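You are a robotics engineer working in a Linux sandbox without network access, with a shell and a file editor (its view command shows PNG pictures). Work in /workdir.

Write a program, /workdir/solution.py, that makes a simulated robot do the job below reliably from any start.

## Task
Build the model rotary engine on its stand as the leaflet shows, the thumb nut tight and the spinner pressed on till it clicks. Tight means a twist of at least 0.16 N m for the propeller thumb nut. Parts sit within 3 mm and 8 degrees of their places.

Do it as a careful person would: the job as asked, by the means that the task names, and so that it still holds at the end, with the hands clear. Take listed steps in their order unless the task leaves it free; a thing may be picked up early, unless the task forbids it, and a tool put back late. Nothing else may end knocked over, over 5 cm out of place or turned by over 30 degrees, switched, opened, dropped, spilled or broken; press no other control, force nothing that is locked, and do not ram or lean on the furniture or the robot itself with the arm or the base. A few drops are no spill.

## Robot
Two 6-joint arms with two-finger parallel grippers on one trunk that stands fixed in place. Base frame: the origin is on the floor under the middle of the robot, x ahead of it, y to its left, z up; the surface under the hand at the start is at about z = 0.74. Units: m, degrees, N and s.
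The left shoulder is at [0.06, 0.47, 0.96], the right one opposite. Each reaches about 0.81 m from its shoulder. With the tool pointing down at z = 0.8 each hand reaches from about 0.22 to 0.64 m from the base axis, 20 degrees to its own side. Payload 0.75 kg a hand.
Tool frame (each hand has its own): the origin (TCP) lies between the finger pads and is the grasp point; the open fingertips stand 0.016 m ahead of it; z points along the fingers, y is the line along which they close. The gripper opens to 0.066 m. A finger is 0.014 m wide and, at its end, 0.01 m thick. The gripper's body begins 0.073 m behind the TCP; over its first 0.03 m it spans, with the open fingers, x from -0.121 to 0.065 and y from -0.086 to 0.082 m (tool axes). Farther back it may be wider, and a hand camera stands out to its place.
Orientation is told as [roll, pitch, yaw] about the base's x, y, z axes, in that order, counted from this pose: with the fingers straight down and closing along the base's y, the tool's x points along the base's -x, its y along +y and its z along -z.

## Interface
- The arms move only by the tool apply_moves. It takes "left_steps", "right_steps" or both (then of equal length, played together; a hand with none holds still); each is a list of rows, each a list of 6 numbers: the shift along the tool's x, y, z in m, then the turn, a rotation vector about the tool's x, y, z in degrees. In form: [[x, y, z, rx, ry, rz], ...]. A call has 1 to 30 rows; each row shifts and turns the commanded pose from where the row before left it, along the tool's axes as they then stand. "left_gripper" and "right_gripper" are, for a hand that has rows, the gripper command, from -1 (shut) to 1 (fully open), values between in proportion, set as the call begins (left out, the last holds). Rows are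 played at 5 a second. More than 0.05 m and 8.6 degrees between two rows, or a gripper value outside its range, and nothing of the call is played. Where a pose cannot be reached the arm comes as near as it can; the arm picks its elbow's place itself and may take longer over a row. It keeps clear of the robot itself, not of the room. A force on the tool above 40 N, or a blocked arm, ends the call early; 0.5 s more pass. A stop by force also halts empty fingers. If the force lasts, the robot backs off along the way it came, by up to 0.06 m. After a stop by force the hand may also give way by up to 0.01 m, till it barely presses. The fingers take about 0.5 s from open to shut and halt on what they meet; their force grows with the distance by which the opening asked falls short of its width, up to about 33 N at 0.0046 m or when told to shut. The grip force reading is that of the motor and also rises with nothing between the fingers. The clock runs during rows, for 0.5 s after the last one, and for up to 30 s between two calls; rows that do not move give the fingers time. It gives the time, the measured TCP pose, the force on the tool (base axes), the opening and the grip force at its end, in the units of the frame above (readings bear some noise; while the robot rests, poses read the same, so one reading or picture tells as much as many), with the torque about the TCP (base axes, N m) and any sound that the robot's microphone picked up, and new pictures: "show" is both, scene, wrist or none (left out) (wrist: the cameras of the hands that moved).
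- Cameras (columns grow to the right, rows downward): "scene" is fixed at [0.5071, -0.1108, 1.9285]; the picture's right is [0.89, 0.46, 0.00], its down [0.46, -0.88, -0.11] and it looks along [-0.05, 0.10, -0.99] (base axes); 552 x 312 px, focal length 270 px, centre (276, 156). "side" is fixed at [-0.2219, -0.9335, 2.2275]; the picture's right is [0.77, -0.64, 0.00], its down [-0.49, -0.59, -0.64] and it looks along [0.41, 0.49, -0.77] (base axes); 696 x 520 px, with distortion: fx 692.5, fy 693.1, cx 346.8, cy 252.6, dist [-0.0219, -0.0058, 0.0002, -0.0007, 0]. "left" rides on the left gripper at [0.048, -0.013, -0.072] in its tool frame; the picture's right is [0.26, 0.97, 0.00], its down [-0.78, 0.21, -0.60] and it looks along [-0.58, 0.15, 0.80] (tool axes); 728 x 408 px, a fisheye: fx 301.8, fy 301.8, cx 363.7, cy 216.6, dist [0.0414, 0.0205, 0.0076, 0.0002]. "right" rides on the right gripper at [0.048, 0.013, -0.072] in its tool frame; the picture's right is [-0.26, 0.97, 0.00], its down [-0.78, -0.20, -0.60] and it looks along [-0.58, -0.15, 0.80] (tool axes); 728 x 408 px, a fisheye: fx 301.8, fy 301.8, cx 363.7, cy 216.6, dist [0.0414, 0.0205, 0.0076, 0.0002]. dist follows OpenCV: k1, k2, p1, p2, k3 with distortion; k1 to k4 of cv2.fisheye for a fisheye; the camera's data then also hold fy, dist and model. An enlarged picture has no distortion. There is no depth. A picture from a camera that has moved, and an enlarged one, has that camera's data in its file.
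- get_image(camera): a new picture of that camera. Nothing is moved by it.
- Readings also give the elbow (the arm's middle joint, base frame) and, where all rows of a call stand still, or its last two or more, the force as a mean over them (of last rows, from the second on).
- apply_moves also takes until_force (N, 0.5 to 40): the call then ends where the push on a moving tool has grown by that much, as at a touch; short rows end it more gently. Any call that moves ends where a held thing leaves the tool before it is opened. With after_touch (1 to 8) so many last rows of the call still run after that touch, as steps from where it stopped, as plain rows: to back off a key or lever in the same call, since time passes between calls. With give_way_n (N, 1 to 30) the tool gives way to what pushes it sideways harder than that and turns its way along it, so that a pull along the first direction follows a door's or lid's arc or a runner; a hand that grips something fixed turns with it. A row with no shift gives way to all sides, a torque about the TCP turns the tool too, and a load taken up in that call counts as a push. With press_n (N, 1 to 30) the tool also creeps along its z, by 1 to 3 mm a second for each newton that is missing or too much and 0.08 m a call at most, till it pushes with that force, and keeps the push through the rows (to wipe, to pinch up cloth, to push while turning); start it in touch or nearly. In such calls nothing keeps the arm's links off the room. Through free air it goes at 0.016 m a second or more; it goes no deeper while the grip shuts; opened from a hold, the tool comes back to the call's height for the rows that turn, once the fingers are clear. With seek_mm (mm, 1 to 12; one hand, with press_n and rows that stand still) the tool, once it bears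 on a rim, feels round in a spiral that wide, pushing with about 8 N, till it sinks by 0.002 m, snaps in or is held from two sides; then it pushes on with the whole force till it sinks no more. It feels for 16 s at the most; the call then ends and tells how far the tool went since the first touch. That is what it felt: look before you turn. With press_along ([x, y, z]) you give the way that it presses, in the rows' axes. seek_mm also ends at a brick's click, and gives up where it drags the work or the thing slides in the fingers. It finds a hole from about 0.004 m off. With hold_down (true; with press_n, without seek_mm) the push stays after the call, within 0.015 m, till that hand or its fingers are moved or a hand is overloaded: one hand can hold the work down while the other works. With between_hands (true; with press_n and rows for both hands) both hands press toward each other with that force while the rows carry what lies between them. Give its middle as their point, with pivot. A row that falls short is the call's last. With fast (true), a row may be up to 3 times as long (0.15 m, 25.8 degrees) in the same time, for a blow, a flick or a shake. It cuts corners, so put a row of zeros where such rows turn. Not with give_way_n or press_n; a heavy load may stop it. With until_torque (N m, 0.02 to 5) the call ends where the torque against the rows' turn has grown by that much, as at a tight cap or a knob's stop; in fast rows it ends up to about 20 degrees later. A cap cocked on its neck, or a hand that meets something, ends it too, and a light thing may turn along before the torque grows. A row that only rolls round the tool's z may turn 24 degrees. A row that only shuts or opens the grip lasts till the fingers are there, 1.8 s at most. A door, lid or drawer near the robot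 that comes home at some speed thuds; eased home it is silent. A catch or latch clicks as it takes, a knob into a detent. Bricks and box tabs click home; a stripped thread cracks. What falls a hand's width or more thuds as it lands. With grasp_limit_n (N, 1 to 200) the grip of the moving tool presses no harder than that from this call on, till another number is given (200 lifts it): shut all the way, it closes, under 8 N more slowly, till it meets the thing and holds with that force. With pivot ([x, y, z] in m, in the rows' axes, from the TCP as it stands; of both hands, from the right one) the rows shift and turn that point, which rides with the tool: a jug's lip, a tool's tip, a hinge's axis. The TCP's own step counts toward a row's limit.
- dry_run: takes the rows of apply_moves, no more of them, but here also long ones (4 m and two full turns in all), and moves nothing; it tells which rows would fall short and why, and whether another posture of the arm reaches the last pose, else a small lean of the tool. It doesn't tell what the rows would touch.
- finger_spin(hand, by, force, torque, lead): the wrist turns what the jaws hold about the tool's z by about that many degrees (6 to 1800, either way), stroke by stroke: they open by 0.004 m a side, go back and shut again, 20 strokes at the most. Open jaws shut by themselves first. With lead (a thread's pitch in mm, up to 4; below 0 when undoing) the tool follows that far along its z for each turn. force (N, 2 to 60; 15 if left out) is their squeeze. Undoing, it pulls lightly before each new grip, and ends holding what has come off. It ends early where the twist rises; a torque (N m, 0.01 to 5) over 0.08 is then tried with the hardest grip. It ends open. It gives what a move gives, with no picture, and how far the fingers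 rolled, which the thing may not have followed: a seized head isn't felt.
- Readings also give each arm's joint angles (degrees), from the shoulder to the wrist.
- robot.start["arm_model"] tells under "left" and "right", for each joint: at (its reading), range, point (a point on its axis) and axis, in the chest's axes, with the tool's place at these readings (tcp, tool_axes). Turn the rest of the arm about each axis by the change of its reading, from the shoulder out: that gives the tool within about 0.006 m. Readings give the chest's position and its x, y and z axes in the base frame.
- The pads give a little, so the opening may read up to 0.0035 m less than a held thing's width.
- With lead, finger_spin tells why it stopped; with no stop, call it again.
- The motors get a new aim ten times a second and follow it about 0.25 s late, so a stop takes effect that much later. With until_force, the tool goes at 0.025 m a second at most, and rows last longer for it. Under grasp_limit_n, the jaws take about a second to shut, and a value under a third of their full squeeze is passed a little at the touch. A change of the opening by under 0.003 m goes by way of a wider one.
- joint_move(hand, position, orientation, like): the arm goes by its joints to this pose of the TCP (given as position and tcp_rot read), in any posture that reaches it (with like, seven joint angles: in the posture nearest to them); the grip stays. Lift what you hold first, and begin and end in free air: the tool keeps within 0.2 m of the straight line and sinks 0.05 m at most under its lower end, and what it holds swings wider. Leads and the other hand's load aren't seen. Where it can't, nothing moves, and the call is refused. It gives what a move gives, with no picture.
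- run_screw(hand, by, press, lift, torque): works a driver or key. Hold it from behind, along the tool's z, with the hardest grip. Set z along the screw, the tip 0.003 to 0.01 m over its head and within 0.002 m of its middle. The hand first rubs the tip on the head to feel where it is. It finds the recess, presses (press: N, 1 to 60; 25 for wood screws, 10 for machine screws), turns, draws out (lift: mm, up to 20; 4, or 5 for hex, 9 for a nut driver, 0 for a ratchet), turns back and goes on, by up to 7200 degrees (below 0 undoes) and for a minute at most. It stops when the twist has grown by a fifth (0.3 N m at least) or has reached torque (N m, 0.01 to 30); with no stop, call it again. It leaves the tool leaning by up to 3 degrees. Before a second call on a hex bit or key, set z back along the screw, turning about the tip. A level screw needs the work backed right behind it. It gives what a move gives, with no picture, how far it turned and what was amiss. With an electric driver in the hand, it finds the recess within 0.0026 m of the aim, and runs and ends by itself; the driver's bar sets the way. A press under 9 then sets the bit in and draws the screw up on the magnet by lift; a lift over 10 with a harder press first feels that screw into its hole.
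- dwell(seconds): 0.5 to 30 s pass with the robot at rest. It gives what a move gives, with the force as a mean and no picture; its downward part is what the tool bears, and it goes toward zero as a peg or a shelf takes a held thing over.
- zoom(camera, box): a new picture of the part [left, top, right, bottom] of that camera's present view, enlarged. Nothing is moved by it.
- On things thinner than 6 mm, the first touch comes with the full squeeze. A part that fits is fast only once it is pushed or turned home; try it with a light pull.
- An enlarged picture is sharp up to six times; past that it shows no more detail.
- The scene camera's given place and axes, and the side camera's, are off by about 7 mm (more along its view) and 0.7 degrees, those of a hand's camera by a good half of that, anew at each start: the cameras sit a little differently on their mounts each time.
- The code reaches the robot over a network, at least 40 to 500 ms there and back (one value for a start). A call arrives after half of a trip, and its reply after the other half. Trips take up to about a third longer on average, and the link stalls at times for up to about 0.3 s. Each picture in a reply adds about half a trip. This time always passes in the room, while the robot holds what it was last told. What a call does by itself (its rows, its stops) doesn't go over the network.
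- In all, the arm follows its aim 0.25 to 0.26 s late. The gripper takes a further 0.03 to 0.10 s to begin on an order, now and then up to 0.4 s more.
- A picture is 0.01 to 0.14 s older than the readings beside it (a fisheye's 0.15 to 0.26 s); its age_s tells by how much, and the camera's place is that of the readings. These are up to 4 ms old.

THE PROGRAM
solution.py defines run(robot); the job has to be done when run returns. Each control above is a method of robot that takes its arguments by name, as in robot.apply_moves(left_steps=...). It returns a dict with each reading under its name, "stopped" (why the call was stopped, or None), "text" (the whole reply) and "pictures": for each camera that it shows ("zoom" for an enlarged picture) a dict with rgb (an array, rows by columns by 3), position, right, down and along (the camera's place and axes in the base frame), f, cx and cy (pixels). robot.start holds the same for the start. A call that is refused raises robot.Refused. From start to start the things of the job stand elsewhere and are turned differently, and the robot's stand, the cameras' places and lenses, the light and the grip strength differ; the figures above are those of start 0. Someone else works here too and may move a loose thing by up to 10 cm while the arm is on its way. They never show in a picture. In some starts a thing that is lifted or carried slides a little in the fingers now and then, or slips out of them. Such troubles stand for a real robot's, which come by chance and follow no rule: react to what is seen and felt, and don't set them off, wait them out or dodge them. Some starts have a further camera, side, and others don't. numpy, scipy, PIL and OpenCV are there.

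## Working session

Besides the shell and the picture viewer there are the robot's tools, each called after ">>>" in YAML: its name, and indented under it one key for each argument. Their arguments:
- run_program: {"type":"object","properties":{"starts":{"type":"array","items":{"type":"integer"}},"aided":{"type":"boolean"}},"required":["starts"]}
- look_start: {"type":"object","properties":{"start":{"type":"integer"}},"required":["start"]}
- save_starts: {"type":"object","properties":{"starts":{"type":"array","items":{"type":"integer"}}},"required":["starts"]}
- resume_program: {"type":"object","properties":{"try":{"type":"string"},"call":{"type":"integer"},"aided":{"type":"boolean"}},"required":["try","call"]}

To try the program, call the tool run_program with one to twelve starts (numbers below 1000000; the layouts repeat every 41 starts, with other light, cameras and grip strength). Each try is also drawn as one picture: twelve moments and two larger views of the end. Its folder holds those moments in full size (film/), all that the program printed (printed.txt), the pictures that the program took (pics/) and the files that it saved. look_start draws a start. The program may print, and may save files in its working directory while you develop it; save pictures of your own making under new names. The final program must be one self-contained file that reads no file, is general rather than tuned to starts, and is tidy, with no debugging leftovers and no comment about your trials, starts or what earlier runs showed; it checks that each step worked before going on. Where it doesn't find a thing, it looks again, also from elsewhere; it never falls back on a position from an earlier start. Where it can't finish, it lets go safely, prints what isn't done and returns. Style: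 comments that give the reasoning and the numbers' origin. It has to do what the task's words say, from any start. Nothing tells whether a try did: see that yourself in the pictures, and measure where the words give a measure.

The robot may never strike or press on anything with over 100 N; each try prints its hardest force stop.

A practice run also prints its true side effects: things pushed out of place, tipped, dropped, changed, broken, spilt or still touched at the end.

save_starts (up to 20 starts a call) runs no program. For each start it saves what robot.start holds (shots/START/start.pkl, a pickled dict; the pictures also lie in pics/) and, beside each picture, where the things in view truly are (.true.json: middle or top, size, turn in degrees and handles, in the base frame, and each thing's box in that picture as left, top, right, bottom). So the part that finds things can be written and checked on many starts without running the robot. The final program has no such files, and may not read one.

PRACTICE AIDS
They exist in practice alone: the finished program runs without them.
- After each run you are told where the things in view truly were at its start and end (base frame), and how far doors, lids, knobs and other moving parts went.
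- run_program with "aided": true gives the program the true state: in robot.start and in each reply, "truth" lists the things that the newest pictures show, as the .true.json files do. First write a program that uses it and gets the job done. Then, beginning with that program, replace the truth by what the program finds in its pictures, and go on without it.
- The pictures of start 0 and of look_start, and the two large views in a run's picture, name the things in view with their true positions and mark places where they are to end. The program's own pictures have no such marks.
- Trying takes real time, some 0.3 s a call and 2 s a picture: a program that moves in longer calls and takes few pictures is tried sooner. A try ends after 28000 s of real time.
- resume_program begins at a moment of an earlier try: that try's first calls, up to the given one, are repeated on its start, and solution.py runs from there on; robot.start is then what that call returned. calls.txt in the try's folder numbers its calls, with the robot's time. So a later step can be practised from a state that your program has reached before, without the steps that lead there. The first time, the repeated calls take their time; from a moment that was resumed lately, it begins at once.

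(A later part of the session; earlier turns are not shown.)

```bash
cd /workdir; ls -la . src runs; cat src/a_geom.py src/b_grid.py
```

```text
.:
total 872
drwxr-xr-x  9 agent agent   4096 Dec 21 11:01 .
drwxr-xr-x 22 root  root    4096 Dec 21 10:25 ..
drwxr-xr-x  2 agent agent   4096 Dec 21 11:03 __pycache__
-rw-r--r--  1 agent agent 783884 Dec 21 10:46 an1.pkl
-rw-r--r--  1 agent agent    697 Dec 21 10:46 an1.py
-rw-r--r--  1 agent agent    962 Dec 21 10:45 an2.py
-rw-r--r--  1 agent agent   4416 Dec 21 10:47 an3.py
-rw-r--r--  1 agent agent   1183 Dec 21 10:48 an4.py
-rw-r--r--  1 agent agent    235 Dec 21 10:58 an5.py
-rw-r--r--  1 agent agent   2761 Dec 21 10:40 dev.py
-rw-r--r--  1 agent agent   3534 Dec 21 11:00 dev2.py
-rw-r--r--  1 agent agent   2578 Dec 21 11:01 dimfit.py
-rw-r--r--  1 agent agent   2268 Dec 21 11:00 m1.py
-rw-r--r--  1 agent agent   3032 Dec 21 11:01 m2.py
drwxr-xr-x  2 agent agent   4096 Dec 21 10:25 pics
drwxr-xr-x  7 agent agent   4096 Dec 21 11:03 runs
-rw-r--r--  1 agent agent    837 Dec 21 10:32 sheet.py
drwxr-xr-x 42 agent agent   4096 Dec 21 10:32 shots
-rw-r--r--  1 agent agent    256 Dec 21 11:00 side3.npy
-rw-r--r--  1 agent agent   3008 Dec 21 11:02 solution.py
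drwxr-xr-x  3 agent agent   4096 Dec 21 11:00 src
drwxr-xr-x  3 agent agent   4096 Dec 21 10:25 start0
-rw-r--r--  1 agent agent    766 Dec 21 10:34 stats.py
-rw-r--r--  1 agent agent    981 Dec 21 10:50 t1.py
drwxr-xr-x  2 agent agent   4096 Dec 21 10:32 v

runs:
total 28
drwxr-xr-x 7 agent agent 4096 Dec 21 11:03 .
drwxr-xr-x 9 agent agent 4096 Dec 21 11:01 ..
drwxr-xr-x 4 agent agent 4096 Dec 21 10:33 003_start3
drwxr-xr-x 4 agent agent 4096 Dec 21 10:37 004_start3
drwxr-xr-x 4 agent agent 4096 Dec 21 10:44 005_start3
drwxr-xr-x 4 agent agent 4096 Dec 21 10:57 006_start3
drwxr-xr-x 4 agent agent 4096 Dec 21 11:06 007_start3

src:
total 48
drwxr-xr-x 3 agent agent  4096 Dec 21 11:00 .
drwxr-xr-x 9 agent agent  4096 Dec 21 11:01 ..
drwxr-xr-x 2 agent agent  4096 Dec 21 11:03 __pycache__
-rw-r--r-- 1 agent agent  2884 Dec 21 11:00 a_geom.py
-rw-r--r-- 1 agent agent  6790 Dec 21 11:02 b_grid.py
-rw-r--r-- 1 agent agent 12061 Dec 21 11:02 c_arm.py
-rw-r--r-- 1 agent agent 10278 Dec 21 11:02 d_shape.py
import cv2
import numpy as np
from scipy.spatial import ConvexHull
from scipy.spatial.transform import Rotation

MM = 0.001
DEG = np.pi / 180
X, Y, Z = np.eye(3)


# ---------------------------------------------------------------- poses and cameras

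def pose(position=(0, 0, 0), axes=None):
    """A 4 x 4 matrix from a position and a 3 x 3 matrix whose columns are the axes."""
    T = np.eye(4)
    T[:3, 3] = position
    if axes is not None:
        T[:3, :3] = axes
    return T


def turn(vector):
    """The 3 x 3 matrix of a rotation vector."""
    return cv2.Rodrigues(np.asarray(vector, float).reshape(3))[0]


def turn_of(R):
    """The rotation vector of a pose or a 3 x 3 matrix."""
    return Rotation.from_matrix(R[:3, :3]).as_rotvec()


def spun(vector):
    """The pose that only turns."""
    return pose(axes=turn(vector))


def inv(T):
    return pose(-T[:3, :3].T @ T[:3, 3], T[:3, :3].T)


def apply(T, points):
    return np.asarray(points) @ T[:3, :3].T + T[:3, 3]


def shifted(T, by):
    """The pose moved along the outer frame's axes."""
    return pose(T[:3, 3] + by, T[:3, :3])


def gap(A, B):
    """What takes pose A to pose B: the shift and the rotation vector, in the outer frame."""
    return np.r_[B[:3, 3] - A[:3, 3], turn_of(B[:3, :3] @ A[:3, :3].T)]


def nudged(T, by):
    """The pose moved by a gap."""
    return pose(T[:3, 3] + by[:3], turn(by[3:]) @ T[:3, :3])


def norm(v):
    return np.linalg.norm(v, axis=-1)


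def unit(v):
    v = np.asarray(v, float)
    return v / np.maximum(norm(v), 1e-12)[..., None]


def wrap(angle, period=2 * np.pi):
    return (angle + period / 2) % period - period / 2


def heading(T):
    """The direction of a pose's x axis, seen from above."""
    return np.arctan2(T[1, 0], T[0, 0])


def radial(angle):
    return np.stack([np.cos(angle), np.sin(angle), np.zeros_like(angle)], -1)


def camera_pose(picture):
    """The pose that a picture's data give; its axes are the picture's right, down and along."""
    u, _, vt = np.linalg.svd(np.column_stack([picture[k] for k in ('right', 'down', 'along')]))
    return pose(picture['position'], u @ vt)


def to_pixels(picture, points):
    """Where points in a camera's frame lie in its whole picture, with the lens's distortion."""
    p = np.asarray(points, float).reshape(-1, 3)
    r = np.maximum(np.hypot(p[:, 0], p[:, 1]), 1e-9)
    if picture.get('model') == 'fisheye':
        t = np.arctan2(r, p[:, 2])
        k = picture['dist']
        scale = t * (1 + k[0] * t ** 2 + k[1] * t ** 4 + k[2] * t ** 6 + k[3] * t ** 8) / r
    else:
        scale = 1 / np.maximum(p[:, 2], 1e-3)
        if picture.get('model') == 'radial':
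            s = np.minimum(r * scale, 1.5) ** 2
            scale = scale * (1 + picture['dist'][0] * s + picture['dist'][1] * s ** 2)
    return p[:, :2] * scale[:, None] * picture['f'] + [picture['cx'], picture['cy']]
from a_geom import *

# ---------------------------------------------------------------- enlarged pictures, and the mat's grid

GRID = 20 * MM          # pitch of the lines printed on the cutting mat


class View:
    """An enlarged picture: a pinhole camera without distortion."""

    def __init__(self, picture):
        self.rgb = picture['rgb']
        self.f, self.centre = picture['f'], np.array([picture['cx'], picture['cy']]) - 0.5
        self.size = np.array(self.rgb.shape[1::-1])
        self.read = camera_pose(picture)
        self._lines, self._slopes = None, {}

    def project(self, points):
        return points[..., :2] / np.maximum(points[..., 2:], 1e-3) * self.f + self.centre

    def rays(self, pixels):
        pixels = np.asarray(pixels, float)
        return np.concatenate([(pixels - self.centre) / self.f, np.ones_like(pixels[..., :1])], -1)

    def inside(self, pixels, margin=0):
        return np.all((pixels >= margin) & (pixels <= self.size - 1 - margin), -1)

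    def slopes(self, level):
        """Each colour's slope along columns and rows, and the brightness, in the picture halved so many times."""
        if level not in self._slopes:
            small = cv2.resize(self.rgb.astype(np.float32), None, fx=0.5 ** level, fy=0.5 ** level,
                               interpolation=cv2.INTER_AREA)
            small = cv2.GaussianBlur(small, (0, 0), 0.7 if level else 1.0)
            self._slopes[level] = [cv2.Sobel(small, -1, i, 1 - i, scale=1 / 8) for i in (1, 0)] + [small.mean(2) + 40]
        return self._slopes[level]

    def grid_lines(self, distance):
        """Points on the mat's pale lines, each as its ray and the normal of the plane through the line."""
        if self._lines is None:
            # Work at a scale where a line (under 1 mm wide) is about two pixels wide.
            shrink = min(1.0, 2400 * distance / self.f)
            small = cv2.resize(self.rgb, None, fx=shrink, fy=shrink, interpolation=cv2.INTER_AREA)
            light = np.log(cv2.GaussianBlur(small.astype(np.float32).mean(2), (0, 0), 1.3) + 8)
            gx, gy = (cv2.Sobel(light, -1, i, 1 - i, scale=1 / 8) for i in (1, 0))
            xx, xy, yy = (cv2.Sobel(light, -1, i, 2 - i, scale=1 / 4) for i in (2, 1, 0))
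            bend = (xx + yy) / 2 - np.hypot((xx - yy) / 2, xy)
            across = np.arctan2(2 * xy, xx - yy) / 2 + np.pi / 2
            nx, ny = np.cos(across), np.sin(across)
            offset = -(gx * nx + gy * ny) / np.minimum(bend, -1e-6)
            mat = cv2.erode(is_mat(cv2.blur(small, (3, 3))).astype(np.uint8), np.ones((7, 7), np.uint8)) > 0
            ridge = mat & (bend < -0.004) & (np.abs(offset) < 0.55) & (np.abs(xx + yy - bend) < -0.3 * bend)
            _, label, stats, _ = cv2.connectedComponentsWithStats(ridge.astype(np.uint8))
            v, u = np.nonzero(ridge & (stats[label, cv2.CC_STAT_AREA] >= 7))
            keep = slice(None, None, max(1, len(u) // 2500))
            v, u = v[keep], u[keep]
            normal = np.c_[nx[v, u], ny[v, u]]
            rays = self.rays((np.c_[u, v] + offset[v, u, None] * normal + 0.5) / shrink - 0.5)
            along = np.c_[-normal[:, 1], normal[:, 0], np.zeros(len(u))]
            self._lines = rays, unit(np.cross(rays, along)), self.f * shrink
        return self._lines


def is_mat(rgb):
    """The mat is green under any of the colour casts; no part and nothing else on the bench is."""
    r, g, b = np.moveaxis(rgb.astype(np.float32), -1, 0)
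    return (g > 1.04 * r + 2) & (g > 1.04 * b + 2)


def grid_terms(view, C, width):
    """Normal equations (H, g) that pull camera pose C, in the mat's frame, onto the grid, and the share that fits.

    The lines are straight and parallel, but printed up to half a millimetre off their pitch, so each
    line gets an offset of its own. width is the miss, in pixels, beyond which a point counts for little.
    """
    rays, planes, f = view.grid_lines(C[2, 3])
    d, n = rays @ C[:3, :3].T, planes @ C[:3, :3].T
    good = (np.abs(n[:, :2]).min(1) < 0.2) & (d[:, 2] < -0.35 * norm(d))
    d, n = d[good], n[good]
    axis = (np.abs(n[:, 0]) < np.abs(n[:, 1])).astype(int)      # the coordinate that a line holds fixed
    i = np.arange(len(d))
    depth = -C[2, 3] / d[:, 2]
    arm = d * depth[:, None]
    place = (arm + C[:3, 3])[i, axis]
    slope = np.eye(3)[axis] - Z * (d[i, axis] / d[:, 2])[:, None]
    scale = f / depth / norm(slope)
    J = np.c_[slope, np.cross(arm, slope)] * scale[:, None]
    miss = wrap(place, GRID)
    names, line = np.unique(2 * np.round(place / GRID) + axis, return_inverse=True)
    offset = np.clip([np.median(miss[line == k]) for k in range(len(names))], -0.7 * MM, 0.7 * MM)
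    left = (miss - offset[line]) * scale
    w = 1 / (1 + (left / width) ** 2) ** 2
    own = np.eye(len(names))[line] * scale[:, None]
    link, firm = (J.T * w) @ own, w @ own ** 2 + 1 / (0.3 * MM) ** 2
    H = (J.T * w) @ J - (link / firm) @ link.T
    g = (J.T * w) @ (miss * scale) - (link / firm) @ (own.T @ (w * miss * scale))
    hit = np.abs(left) < 0.7
    return H, g, hit.mean() * (min(np.sum(hit & (axis == a)) for a in (0, 1)) >= 40)


def fit_grid(view, C, spread=0.25):
    """The camera's pose over the mat, from a guess C that may be several degrees off.

    The lines' directions give the orientation, their spacing the height and their phase the place,
    up to whole squares: the place nearest to the guess is taken. Returns None without a clear grid.
    """
    rays, planes, _ = view.grid_lines(C[2, 3])
    if len(rays) < 150:
        return None
    R = C[:3, :3]
    for width in (0.2, 0.15, 0.1, 0.07, 0.05, 0.04, 0.04):
        n = planes @ R.T
        along = np.eye(3)[(np.abs(n[:, 0]) > np.abs(n[:, 1])).astype(int)]
        miss, J = np.sum(n * along, 1), np.cross(n, along)
        w = 1 / (1 + (miss / width) ** 2) ** 2
        R = turn(-np.linalg.solve((J.T * w) @ J + 0.1 * np.eye(3), (J.T * w) @ miss)) @ R
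    d = rays @ R.T
    good = (np.abs(miss) < 0.08) & (d[:, 2] < -0.5 * norm(d))
    flat = [(d[:, a] / -d[:, 2])[good & (along[:, a] == 0)] for a in (0, 1)]
    if min(map(len, flat)) < 40:
        return None
    heights = C[2, 3] * np.exp(np.arange(-spread, spread, 0.004))
    waves = np.array([np.exp(2j * np.pi / GRID * np.outer(heights, u)).sum(1) for u in flat])
    best = np.argmax(np.abs(waves).sum(0))
    place = C[:2, 3] + wrap(-np.angle(waves[:, best]) / (2 * np.pi) * GRID - C[:2, 3], GRID)
    C = pose([*place, heights[best]], R)
    for width in (6, 4, 3, 2, 1.5, 1, 0.7, 0.5, 0.5):
        H, g, share = grid_terms(view, C, width)
        C = nudged(C, -np.linalg.solve(H + 1e-3 * np.eye(6), g))
    view.grid_quality = share, np.sqrt(np.diag(np.linalg.inv(H + 1e-3 * np.eye(6))))
    return C if share > 0.6 else None
```

```bash
cd /workdir; cat src/c_arm.py src/d_shape.py
```

```text
from b_grid import *

# ---------------------------------------------------------------- the arms

HAND_DOWN = np.diag([-1.0, 1.0, -1.0])      # the tool's axes at roll, pitch and yaw 0
JOINTS = [0, 1, 3, 4, 5, 6]                 # the third of the seven readings belongs to no joint
FULL_OPENING = 66 * MM


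class Trouble(Exception):
    """A step did not go as it should."""


class Arm:
    """One arm, with the errors of its readings learnt from what its camera sees.

    Poses are in the mat's frame: z = 0 on the mat, x and y along its grid, the origin near the robot's.
    Joint angles q are always those of the readings.
    """

    # What is learnt, with its spread as the task's words give it: six joint offsets, the place and
    # lean of the arm's foot, the camera's seat on the hand, and the sag of shoulder, elbow and wrist.
    SPREAD = np.r_[[2.5 * DEG] * 6, [15 * MM] * 2, 6 * MM, [1 * DEG] * 3, [4 * MM] * 3, [0.5 * DEG] * 3, [0.3 * DEG] * 3]
    # Half of the play that friction leaves between each joint's aim and its angle.
    PLAY = np.array([0.14, 1.05, 0.5, 0.9, 0.3, 0.6]) * DEG

    def __init__(self, robot, side, mat):
        self.robot, self.side, self.mat = robot, side, mat
        start = robot.start
        model, chest = start['arm_model'][side], pose(start['chest position'], np.transpose(start['chest axes']))
        self.at = np.radians(model['at'])[JOINTS]
        self.limits = np.radians(model['range'])[JOINTS]
        self.points = apply(chest, np.array(model['point'])[JOINTS])
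        self.axes = unit(np.array(model['axis'])[JOINTS]) @ chest[:3, :3].T
        self.home = self.read_pose(start)
        self.lens = start['pictures'][side]
        self.seat = inv(self.home) @ camera_pose(self.lens)
        self.shoulder = apply(inv(mat), self.points[1])
        self.errors = np.zeros(len(self.SPREAD))
        self.grip_shift = np.zeros(3)       # from the tool as reckoned to the tool that the fingers show
        self.sightings = []
        self.q = self.at.copy()
        self.aim = self.at.copy()
        self.slack = np.zeros(6)            # the middle of each joint's play
        self.command = self.home.copy()
        self.opening, self.squeeze = start[side + '_opening'], 0.0
        self.sounds = ''

    # ---- kinematics

    def read_pose(self, reply):
        axes = Rotation.from_euler('xyz', reply[self.side + '_tcp_rot'], degrees=True).as_matrix()
        return pose(reply[self.side + '_position'], axes @ HAND_DOWN)

    def chain(self, q):
        """The tool's pose by the robot's own model, and each joint's axis and a point on it."""
        R, t = np.eye(3), np.zeros(3)
        axes, points = np.empty((6, 3)), np.empty((6, 3))
        for j in range(6):
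            axes[j], points[j] = R @ self.axes[j], R @ self.points[j] + t
            R = R @ turn(self.axes[j] * (q[j] - self.at[j]))
            t = points[j] - R @ self.points[j]
        return pose(t, R) @ self.home, axes, points

    def true_chain(self, q, errors=None):
        """The same, in the mat's frame and with the errors learnt."""
        e = self.errors if errors is None else errors
        lean = np.array([q[1] + 0.2, q[1] + q[2], q[1] + q[2] + q[4]])      # of upper arm, forearm and hand
        load = np.cumsum((np.sin(lean) * [1.0, 0.7, 0.2])[::-1])[::-1]
        T, axes, points = self.chain(q + e[:6] + np.array([0, e[18] * load[0], e[19] * load[1], 0, e[20] * load[2], 0]))
        foot = inv(self.mat) @ pose(self.points[1] + e[6:9], turn(e[9:12])) @ pose(-self.points[1])
        return foot @ T, axes @ foot[:3, :3].T, apply(foot, points)

    def camera_seat(self, errors=None):
        e = self.errors if errors is None else errors
        return nudged(self.seat, e[12:18])

    def camera(self, q=None):
        return self.true_chain(self.q if q is None else q)[0] @ self.camera_seat()

    def tool(self, q=None):
        return self.true_chain(self.q if q is None else q)[0] @ pose(self.grip_shift)

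    @staticmethod
    def jacobian(T, axes, points):
        return np.c_[np.cross(axes, T[:3, 3] - points), axes].T

    def _solve(self, chain, T, q):
        for _ in range(25):
            here, axes, points = chain(q)
            miss = gap(here, T)
            if np.abs(miss).max() < 2e-6:
                return q
            J = self.jacobian(here, axes, points)
            step = np.linalg.solve(J.T @ J + 1e-7 * np.eye(6), J.T @ miss)
            q = q + step * min(1, 0.4 / np.abs(step).max())
        return None

    def solve(self, T):
        """The joint angles for a tool pose, elbow up and wrist unflipped; None where there are none."""
        T = T @ pose(-self.grip_shift)
        upper, fore = norm(self.points[2] - self.points[1]), norm(self.points[4] - self.points[2])
        to_wrist = apply(T, [0, 0, -norm(self.home[:3, 3] - self.points[4])]) - self.shoulder
        reach = norm(to_wrist)
        if reach > upper + fore + 5 * MM:
            return None
        # A first guess from the arm's triangle.
        elbow = np.arccos(np.clip((reach ** 2 - upper ** 2 - fore ** 2) / (2 * upper * fore), -0.95, 0.98))
        lean = np.arccos(to_wrist[2] / reach) - elbow / 2
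        waist = np.arctan2(to_wrist[1], to_wrist[0]) * self.axes[0, 2]
        q = np.array([waist, lean - 0.2, elbow + 0.2, 0, 0, 0])
        _, axes, points = self.chain(q)
        z, forearm = T[:3, 2], unit(points[4] - points[2])
        bent = np.cross(axes[4], forearm)
        q[3] = np.arctan2(z @ np.cross(axes[3], bent), z @ bent)
        q[4] = np.arccos(np.clip(z @ forearm, -1, 1))
        here, axes, _ = self.chain(q)
        q[5] = gap(here, T)[3:] @ axes[5]
        q = self._solve(self.true_chain, T, q)
        if q is None:
            return None
        q[5] = wrap(q[5])
        return q if self.within_limits(q) else None

    def within_limits(self, q):
        """Leaves room for the play, and keeps the elbow from going straight."""
        return bool(np.all((q > self.limits[:, 0] + 3 * DEG) & (q < self.limits[:, 1] - 3 * DEG)) and q[2] > 22 * DEG
                    and q[4] > 10 * DEG and abs(q[3]) < 110 * DEG)

    # ---- learning the errors

    def learn(self, q, C, H):
        """Takes in that the camera was seen at pose C (with information H) when the joints read q."""
        floor = np.diag(np.r_[[0.2 * MM] * 3, [0.04 * DEG] * 3] ** 2)       # what the model leaves unexplained
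        covariance = np.linalg.inv(H + np.diag(np.r_[[1.0] * 3, [0.01] * 3])) + floor
        self.sightings = self.sightings[:8] + self.sightings[8:][-24:] + [(q.copy(), C, covariance)]
        self.refit()

    def refit(self, squares_known=True):
        for _ in range(2 if squares_known else 4):
            H, g = np.diag(self.SPREAD ** -2), self.errors / self.SPREAD ** 2
            for q, C, covariance in self.sightings:
                miss, J = self._sighting_terms(q, C)
                W = np.linalg.inv(covariance + (0 if squares_known else np.diag([1.0, 1.0, 0, 0, 0, 0])))
                if squares_known and len(self.sightings) > 8:
                    W = W / (1 + miss @ W @ miss / 50)
                H, g = H + J.T @ W @ J, g + J.T @ W @ miss
            self.errors = self.errors - np.linalg.solve(H, g)

    def _sighting_terms(self, q, C):
        T, axes, points = self.true_chain(q)
        here = T @ self.camera_seat()
        joints = self.jacobian(here, axes, points)
        lean = np.array([q[1] + 0.2, q[1] + q[2], q[1] + q[2] + q[4]])
        load = np.cumsum((np.sin(lean) * [1.0, 0.7, 0.2])[::-1])[::-1]
        foot = self.jacobian(here, np.eye(3), points[1])
        J = np.c_[joints, np.eye(6)[:, :3], foot, np.kron(np.eye(2), T[:3, :3]), joints[:, [1, 2, 4]] * load]
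        return gap(C, here), J

    # ---- moving

    def _heard(self, reply):
        """Joint angles and pose are each rounded; together they tell the angles more finely."""
        rough = q = np.radians(reply[self.side + '_joint angles'])[JOINTS]
        read, W = self.read_pose(reply), np.diag(np.r_[[0.06 * MM] * 3, [0.04 * DEG] * 3] ** -2)
        for _ in range(2):
            T, axes, points = self.chain(q)
            J, firm = self.jacobian(T, axes, points), (0.04 * DEG) ** -2
            q = q + np.linalg.solve(J.T @ W @ J + firm * np.eye(6), J.T @ W @ gap(T, read) + firm * (rough - q))
        self.q = q
        self.opening, self.squeeze = reply[self.side + '_opening'], reply[self.side + '_gripper_force']

    def play(self, aims, opening=None, still=0, **options):
        """Sends the arm through a list of joint aims, as rows within the allowed size."""
        rows = []
        for aim in aims:
            count = 1
            while True:
                poses = [self.chain(self.aim + (aim - self.aim) * (i + 1) / count)[0] for i in range(count)]
                steps = [inv(a) @ b for a, b in zip([self.command] + poses, poses)]
                steps = np.array([np.r_[s[:3, 3], turn_of(s) / DEG] for s in steps])
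                size = max(norm(steps[:, :3]).max() / 0.049, norm(steps[:, 3:]).max() / 8.5)
                if size <= 1:
                    break
                count = int(np.ceil(count * size))
            rows += steps.tolist()
            self.aim, self.command = aim.copy(), poses[-1]
        rows += [[0.0] * 6] * max(still, not rows)
        if opening is not None:
            options[self.side + '_gripper'] = float(np.clip(2 * opening / FULL_OPENING - 1, -1, 1))
        for first in range(0, len(rows), 30):
            reply = self.robot.apply_moves(**{self.side + '_steps': rows[first:first + 30]}, **options)
            self._heard(reply)
            if reply['stopped']:
                break
        if np.any(np.abs(self.aim - self.q - self.slack) > self.PLAY + 2 * DEG) and not options.get('until_force'):
            print('MISMATCH', (self.aim - self.q) / DEG, self.q / DEG, [l for l in reply['text'].split('\n') if not l.startswith(('left_', 'right_', 'chest', 'clock', 'truth'))])
            self.aim = self.q + self.slack
            self.command = self.chain(self.aim)[0]
        return reply

    def zoom(self, box):
        """An enlarged picture; its data are also a fresh and finer reading of the arm's pose."""
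        picture = self.robot.zoom(camera=self.side, box=[int(round(b)) for b in box])['pictures']['zoom']
        view = View(picture)
        fine = self._solve(self.chain, view.read @ inv(self.seat), self.q)
        self.q = self.q if fine is None else fine
        view.q, view.pose = self.q.copy(), self.camera()
        return view

    def zoom_on(self, points, margin=6):
        """An enlarged picture of some points in the mat's frame."""
        pixels = to_pixels(self.lens, apply(inv(self.camera()), points))
        size = np.array(self.lens['rgb'].shape[1::-1])
        low = np.clip(pixels.min(0) - margin, 0, size - 40)
        return self.zoom([*low, *np.clip(pixels.max(0) + margin, low + 40, size)])

    def follow(self, path, **options):
        """Moves through joint angles, each joint led by its play in the direction that it turns."""
        aims, last = [], self.q
        for q in path:
            way = np.clip((q - last) / (0.05 * DEG), -1, 1)
            aims.append(q + self.slack + way * self.PLAY)
            last = q
        return self.play(aims, **options)

    def line(self, T, step=0.04):
        """Joint angles along the straight way to a tool pose; None if that way is out of reach."""
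        goal, here = self.solve(T), self.tool()
        if goal is None:
            return None
        count = int(max(1, np.ceil(norm(T[:3, 3] - here[:3, 3]) / step), np.ceil(np.abs(goal - self.q).max() / (8 * DEG))))
        path = []
        for i in range(1, count):
            q = self.q + (goal - self.q) * i / count
            place = here[:3, 3] + (T[:3, 3] - here[:3, 3]) * i / count
            exact = self._solve(self.true_chain, pose(place, self.tool(q)[:3, :3]) @ pose(-self.grip_shift), q)
            path.append(exact if exact is not None and self.within_limits(exact) else q)
        return path + [goal]
from c_arm import *

# ---------------------------------------------------------------- edge models, and fitting them to pictures


def square_to(axis):
    """Two unit vectors square to an axis and to each other."""
    u = unit(np.cross(axis, Y if abs(axis[1]) < 0.9 else X))
    return u, np.cross(axis, u)


class Shape:
    """A thing as the camera sees it: its sharp edges, its round flanks, and convex solids that hide what is behind.

    The methods that build it take millimetres.
    """

    def __init__(self):
        self.points, self.tangents, self.weights = np.zeros((0, 3)), np.zeros((0, 3)), np.zeros(0)
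        self.flanks = []        # both ends, both radii, weight
        self.solids = []        # planes (outward normal, offset), middle, radius

    def _edge(self, points, tangents, weight):
        self.points = np.r_[self.points, points * MM]
        self.tangents = np.r_[self.tangents, unit(tangents)]
        self.weights = np.r_[self.weights, np.full(len(points), weight)]

    def circle(self, centre, radius, axis=Z, weight=1.0, count=None):
        count = count or int(np.clip(4 * radius, 16, 120))
        u, v = square_to(axis)
        a = (np.arange(count)[:, None] + 0.5) * 2 * np.pi / count
        self._edge(centre + radius * (u * np.cos(a) + v * np.sin(a)), v * np.cos(a) - u * np.sin(a), weight)

    def lines(self, corners, closed=False, weight=1.0, spacing=1.2):
        corners = np.asarray(corners, float)
        for a, b in zip(corners, np.roll(corners, -1, 0) if closed else corners[1:]):
            count = max(1, int(norm(b - a) / spacing))
            self._edge(a + np.outer((np.arange(count) + 0.5) / count, b - a), np.tile(b - a, (count, 1)), weight)

    def solid(self, corners):
        corners = np.asarray(corners, float) * MM
        planes = np.unique(np.round(ConvexHull(corners).equations, 6), axis=0)
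        middle = (corners.min(0) + corners.max(0)) / 2
        self.solids.append((planes, middle, norm(corners - middle).max()))

    def round(self, a, b, radius, radius_b=None, rims=(1.0, 1.0), flank=1.0, solid=True):
        """A cylinder or cone from a to b; rims and flank are the weights of its edges."""
        a, b = np.asarray(a, float), np.asarray(b, float)
        radii, axis = (radius, radius if radius_b is None else radius_b), unit(b - a)
        for end, r, weight in zip((a, b), radii, rims):
            if weight:
                self.circle(end, r, axis, weight)
        if flank:
            self.flanks.append((a * MM, b * MM, radii[0] * MM, radii[1] * MM, flank))
        if solid:
            u, v = square_to(axis)
            angles = np.linspace(0, 2 * np.pi, 8 if radius < 5 else 16 if radius < 15 else 32, endpoint=False)[:, None]
            ring = u * np.cos(angles) + v * np.sin(angles)
            self.solid(np.r_[a + radii[0] * ring, b + radii[1] * ring])

    def block(self, low, high, weight=1.0):
        corners = np.array([[x, y, z] for x in (low[0], high[0]) for y in (low[1], high[1]) for z in (low[2], high[2])])
        for i in range(8):
            for bit in (1, 2, 4):
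                if weight and not i & bit:
                    self.lines(corners[[i, i | bit]], weight=weight)
        self.solid(corners)

    def add(self, other, T=np.eye(4), edges=True):
        """Takes in another shape at a pose; without its edges it only hides things."""
        R = T[:3, :3]
        if edges:
            self.points = np.r_[self.points, apply(T, other.points)]
            self.tangents = np.r_[self.tangents, other.tangents @ R.T]
            self.weights = np.r_[self.weights, other.weights]
            self.flanks += [(apply(T, a), apply(T, b), *rest) for a, b, *rest in other.flanks]
        for planes, middle, radius in other.solids:
            normals = planes[:, :3] @ R.T
            self.solids.append((np.c_[normals, planes[:, 3] - normals @ T[:3, 3]], apply(T, middle), radius))
        return self

    def outline(self, eye):
        """Points, tangents and weights of all edges, with the flanks as they are seen from a point."""
        points, tangents, weights = [self.points], [self.tangents], [self.weights]
        for a, b, ra, rb, weight in self.flanks:
            length = norm(b - a)
            axis = (b - a) / length
            height = (eye - a) @ axis
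            out = eye - a - height * axis
            cosine = (ra + (rb - ra) * height / length) / max(norm(out), 1e-6)
            if abs(cosine) < 0.95:
                count = int(np.clip(length / (1.5 * MM), 2, 24))
                for sign in (1, -1):
                    n = cosine * unit(out) + sign * np.sqrt(1 - cosine ** 2) * np.cross(axis, unit(out))
                    run = b + rb * n - a - ra * n
                    points.append(a + ra * n + np.outer((np.arange(count) + 0.5) / count, run))
                    tangents.append(np.tile(unit(run), (count, 1)))
                    weights.append(np.full(count, weight))
        return np.concatenate(points), np.concatenate(tangents), np.concatenate(weights)

    def hides(self, points, eye, grown=-0.12 * MM):
        """Which points are hidden from the eye by the solids, each grown by a margin."""
        hidden = np.zeros(len(points), bool)
        to_eye = eye - points
        way = unit(to_eye)
        for planes, middle, radius in self.solids:
            near = np.nonzero(~hidden & (norm(np.cross(middle - points, way)) < radius + grown))[0]
            if len(near):
                start = points[near] @ planes[:, :3].T + planes[:, 3] - grown
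                rate = to_eye[near] @ planes[:, :3].T
                cut = -start / np.where(np.abs(rate) < 1e-12, 1e-12, rate)
                enters, leaves = np.where(rate < 0, cut, 0).max(1), np.where(rate >= 0, cut, 1).min(1)
                hidden[near] = np.maximum(enters, 0) < np.minimum(leaves, 1)
        return hidden


def seen_edges(view, shape, T, cover=None):
    """The edges of a shape at pose T in the camera's frame that the picture can show.

    cover is a shape in the camera's frame that may hide some of them.
    """
    eye = inv(T)[:3, 3]
    points, tangents, weights = shape.outline(eye)
    keep = np.nonzero(view.inside(view.project(apply(T, points)), 3) & (apply(T, points)[:, 2] > 0.02)
                      & (norm(np.cross(tangents, unit(points - eye))) > 0.2))[0]
    keep = keep[~shape.hides(points[keep], eye)]
    if cover is not None:
        keep = keep[~cover.hides(apply(T, points[keep]), np.zeros(3), 0.0)]
    return points[keep], tangents[keep], weights[keep]


def edge_pixels(view, T, points, tangents):
    """The edge points in the picture, and the unit normals of the edges there."""
    p = apply(T, points)
    pixels = view.project(p)
    along = unit(view.project(p + 1e-4 * tangents @ T[:3, :3].T) - pixels)
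    return pixels, along[:, ::-1] * [-1, 1]


def edges_near(view, pixels, normals, reach):
    """For each point, the offsets and strengths (0 to 1) of up to three edges within reach along its normal."""
    level = int(np.clip(np.log2(reach / 6), 0, 3))
    scale, steps = 2 ** level, int(np.ceil(reach / 2 ** level)) + 1
    grid = ((pixels + 0.5) / scale - 0.5)[:, None] + normals[:, None] * np.arange(-steps, steps + 1)[:, None]
    gx, gy, light = (cv2.remap(g, grid.astype(np.float32), None, cv2.INTER_LINEAR) for g in view.slopes(level))
    nx, ny = normals.T[:, :, None, None]
    across, along = norm(gx * nx + gy * ny), norm(gy * nx - gx * ny)
    left, middle, right = across[:, :-2], across[:, 1:-1], across[:, 2:]
    peak = (middle > left) & (middle >= right) & (along[:, 1:-1] < 0.6 * middle)
    strength = np.where(peak, middle ** 2 / (middle ** 2 + (EDGE_SLOPE * light[:, 1:-1]) ** 2 + 1e-9), 0)
    offset = np.arange(1 - steps, steps) + 0.5 * (left - right) / np.minimum(left - 2 * middle + right, -1e-9)
    best = np.argsort(-strength, 1)[:, :3]
    return np.take_along_axis(offset, best, 1) * scale, np.take_along_axis(strength, best, 1)


EDGE_SLOPE = 0.03       # change of log brightness per pixel at which an edge counts half


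def edge_terms(view, T, edges, found, width):
    """Normal equations that pull a shape at T (camera frame) onto the edges found, and the weight that fits."""
    points, _, weights = edges
    pixels, normals, offsets, strengths = found
    p = apply(T, points)
    misses = np.sum((view.project(p) - pixels) * normals, 1)[:, None] - offsets
    votes = strengths / (1 + (misses / width) ** 2) ** 2
    best = np.argmax(votes, 1)[:, None]
    miss, vote = np.take_along_axis(misses, best, 1)[:, 0], np.take_along_axis(votes, best, 1)[:, 0] * weights
    slope = np.c_[normals, -np.sum(normals * p[:, :2], 1) / p[:, 2]] * (view.f / p[:, 2:])
    J = np.c_[slope, np.cross(p - T[:3, 3], slope)]
    # Neighbouring points share their errors, so each counts as no better than a pixel.
    w = vote / max(width, 1.0) ** 2
    return (J.T * w) @ J, (J.T * w) @ miss, vote


def fit_shape(view, shape, T, spread, reach=3 * MM, cover=None, prior=None):
    """Refines the pose T of a shape in the camera's frame.

    spread is the 6 x 6 covariance of the prior (T unless given), reach how far off T may be.
    Returns the pose, the information that the picture gave, and the share of the edges that was found.
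    """
    prior, firm = T if prior is None else prior, np.linalg.inv(spread)
    reach = max(reach * view.f / T[2, 3], 4.0)
    while True:
        edges = seen_edges(view, shape, T, cover)
        if len(edges[0]) < 12:
            return T, np.zeros((6, 6)), 0.0
        pixels, normals = edge_pixels(view, T, *edges[:2])
        found = (pixels, normals, *edges_near(view, pixels, normals, reach))
        for width in np.array([0.6, 0.45, 0.3, 0.25]) * reach:
            H, g, vote = edge_terms(view, T, edges, found, width)
            T = nudged(T, -np.linalg.solve(H + firm, g + firm @ gap(prior, T)))
        if reach <= 4:
            return T, H, edge_terms(view, T, edges, found, 2.0)[2].sum() / edges[2].sum()
        reach = max(reach * 0.5, 4.0)


def spread_of(shift, lean, axes=np.eye(3)):
    """A pose covariance from spreads along and about three axes (the columns)."""
    B = np.kron(np.eye(2), axes)
    return B @ np.diag(np.r_[np.broadcast_to(shift, 3), np.broadcast_to(lean, 3)] ** 2) @ B.T
```

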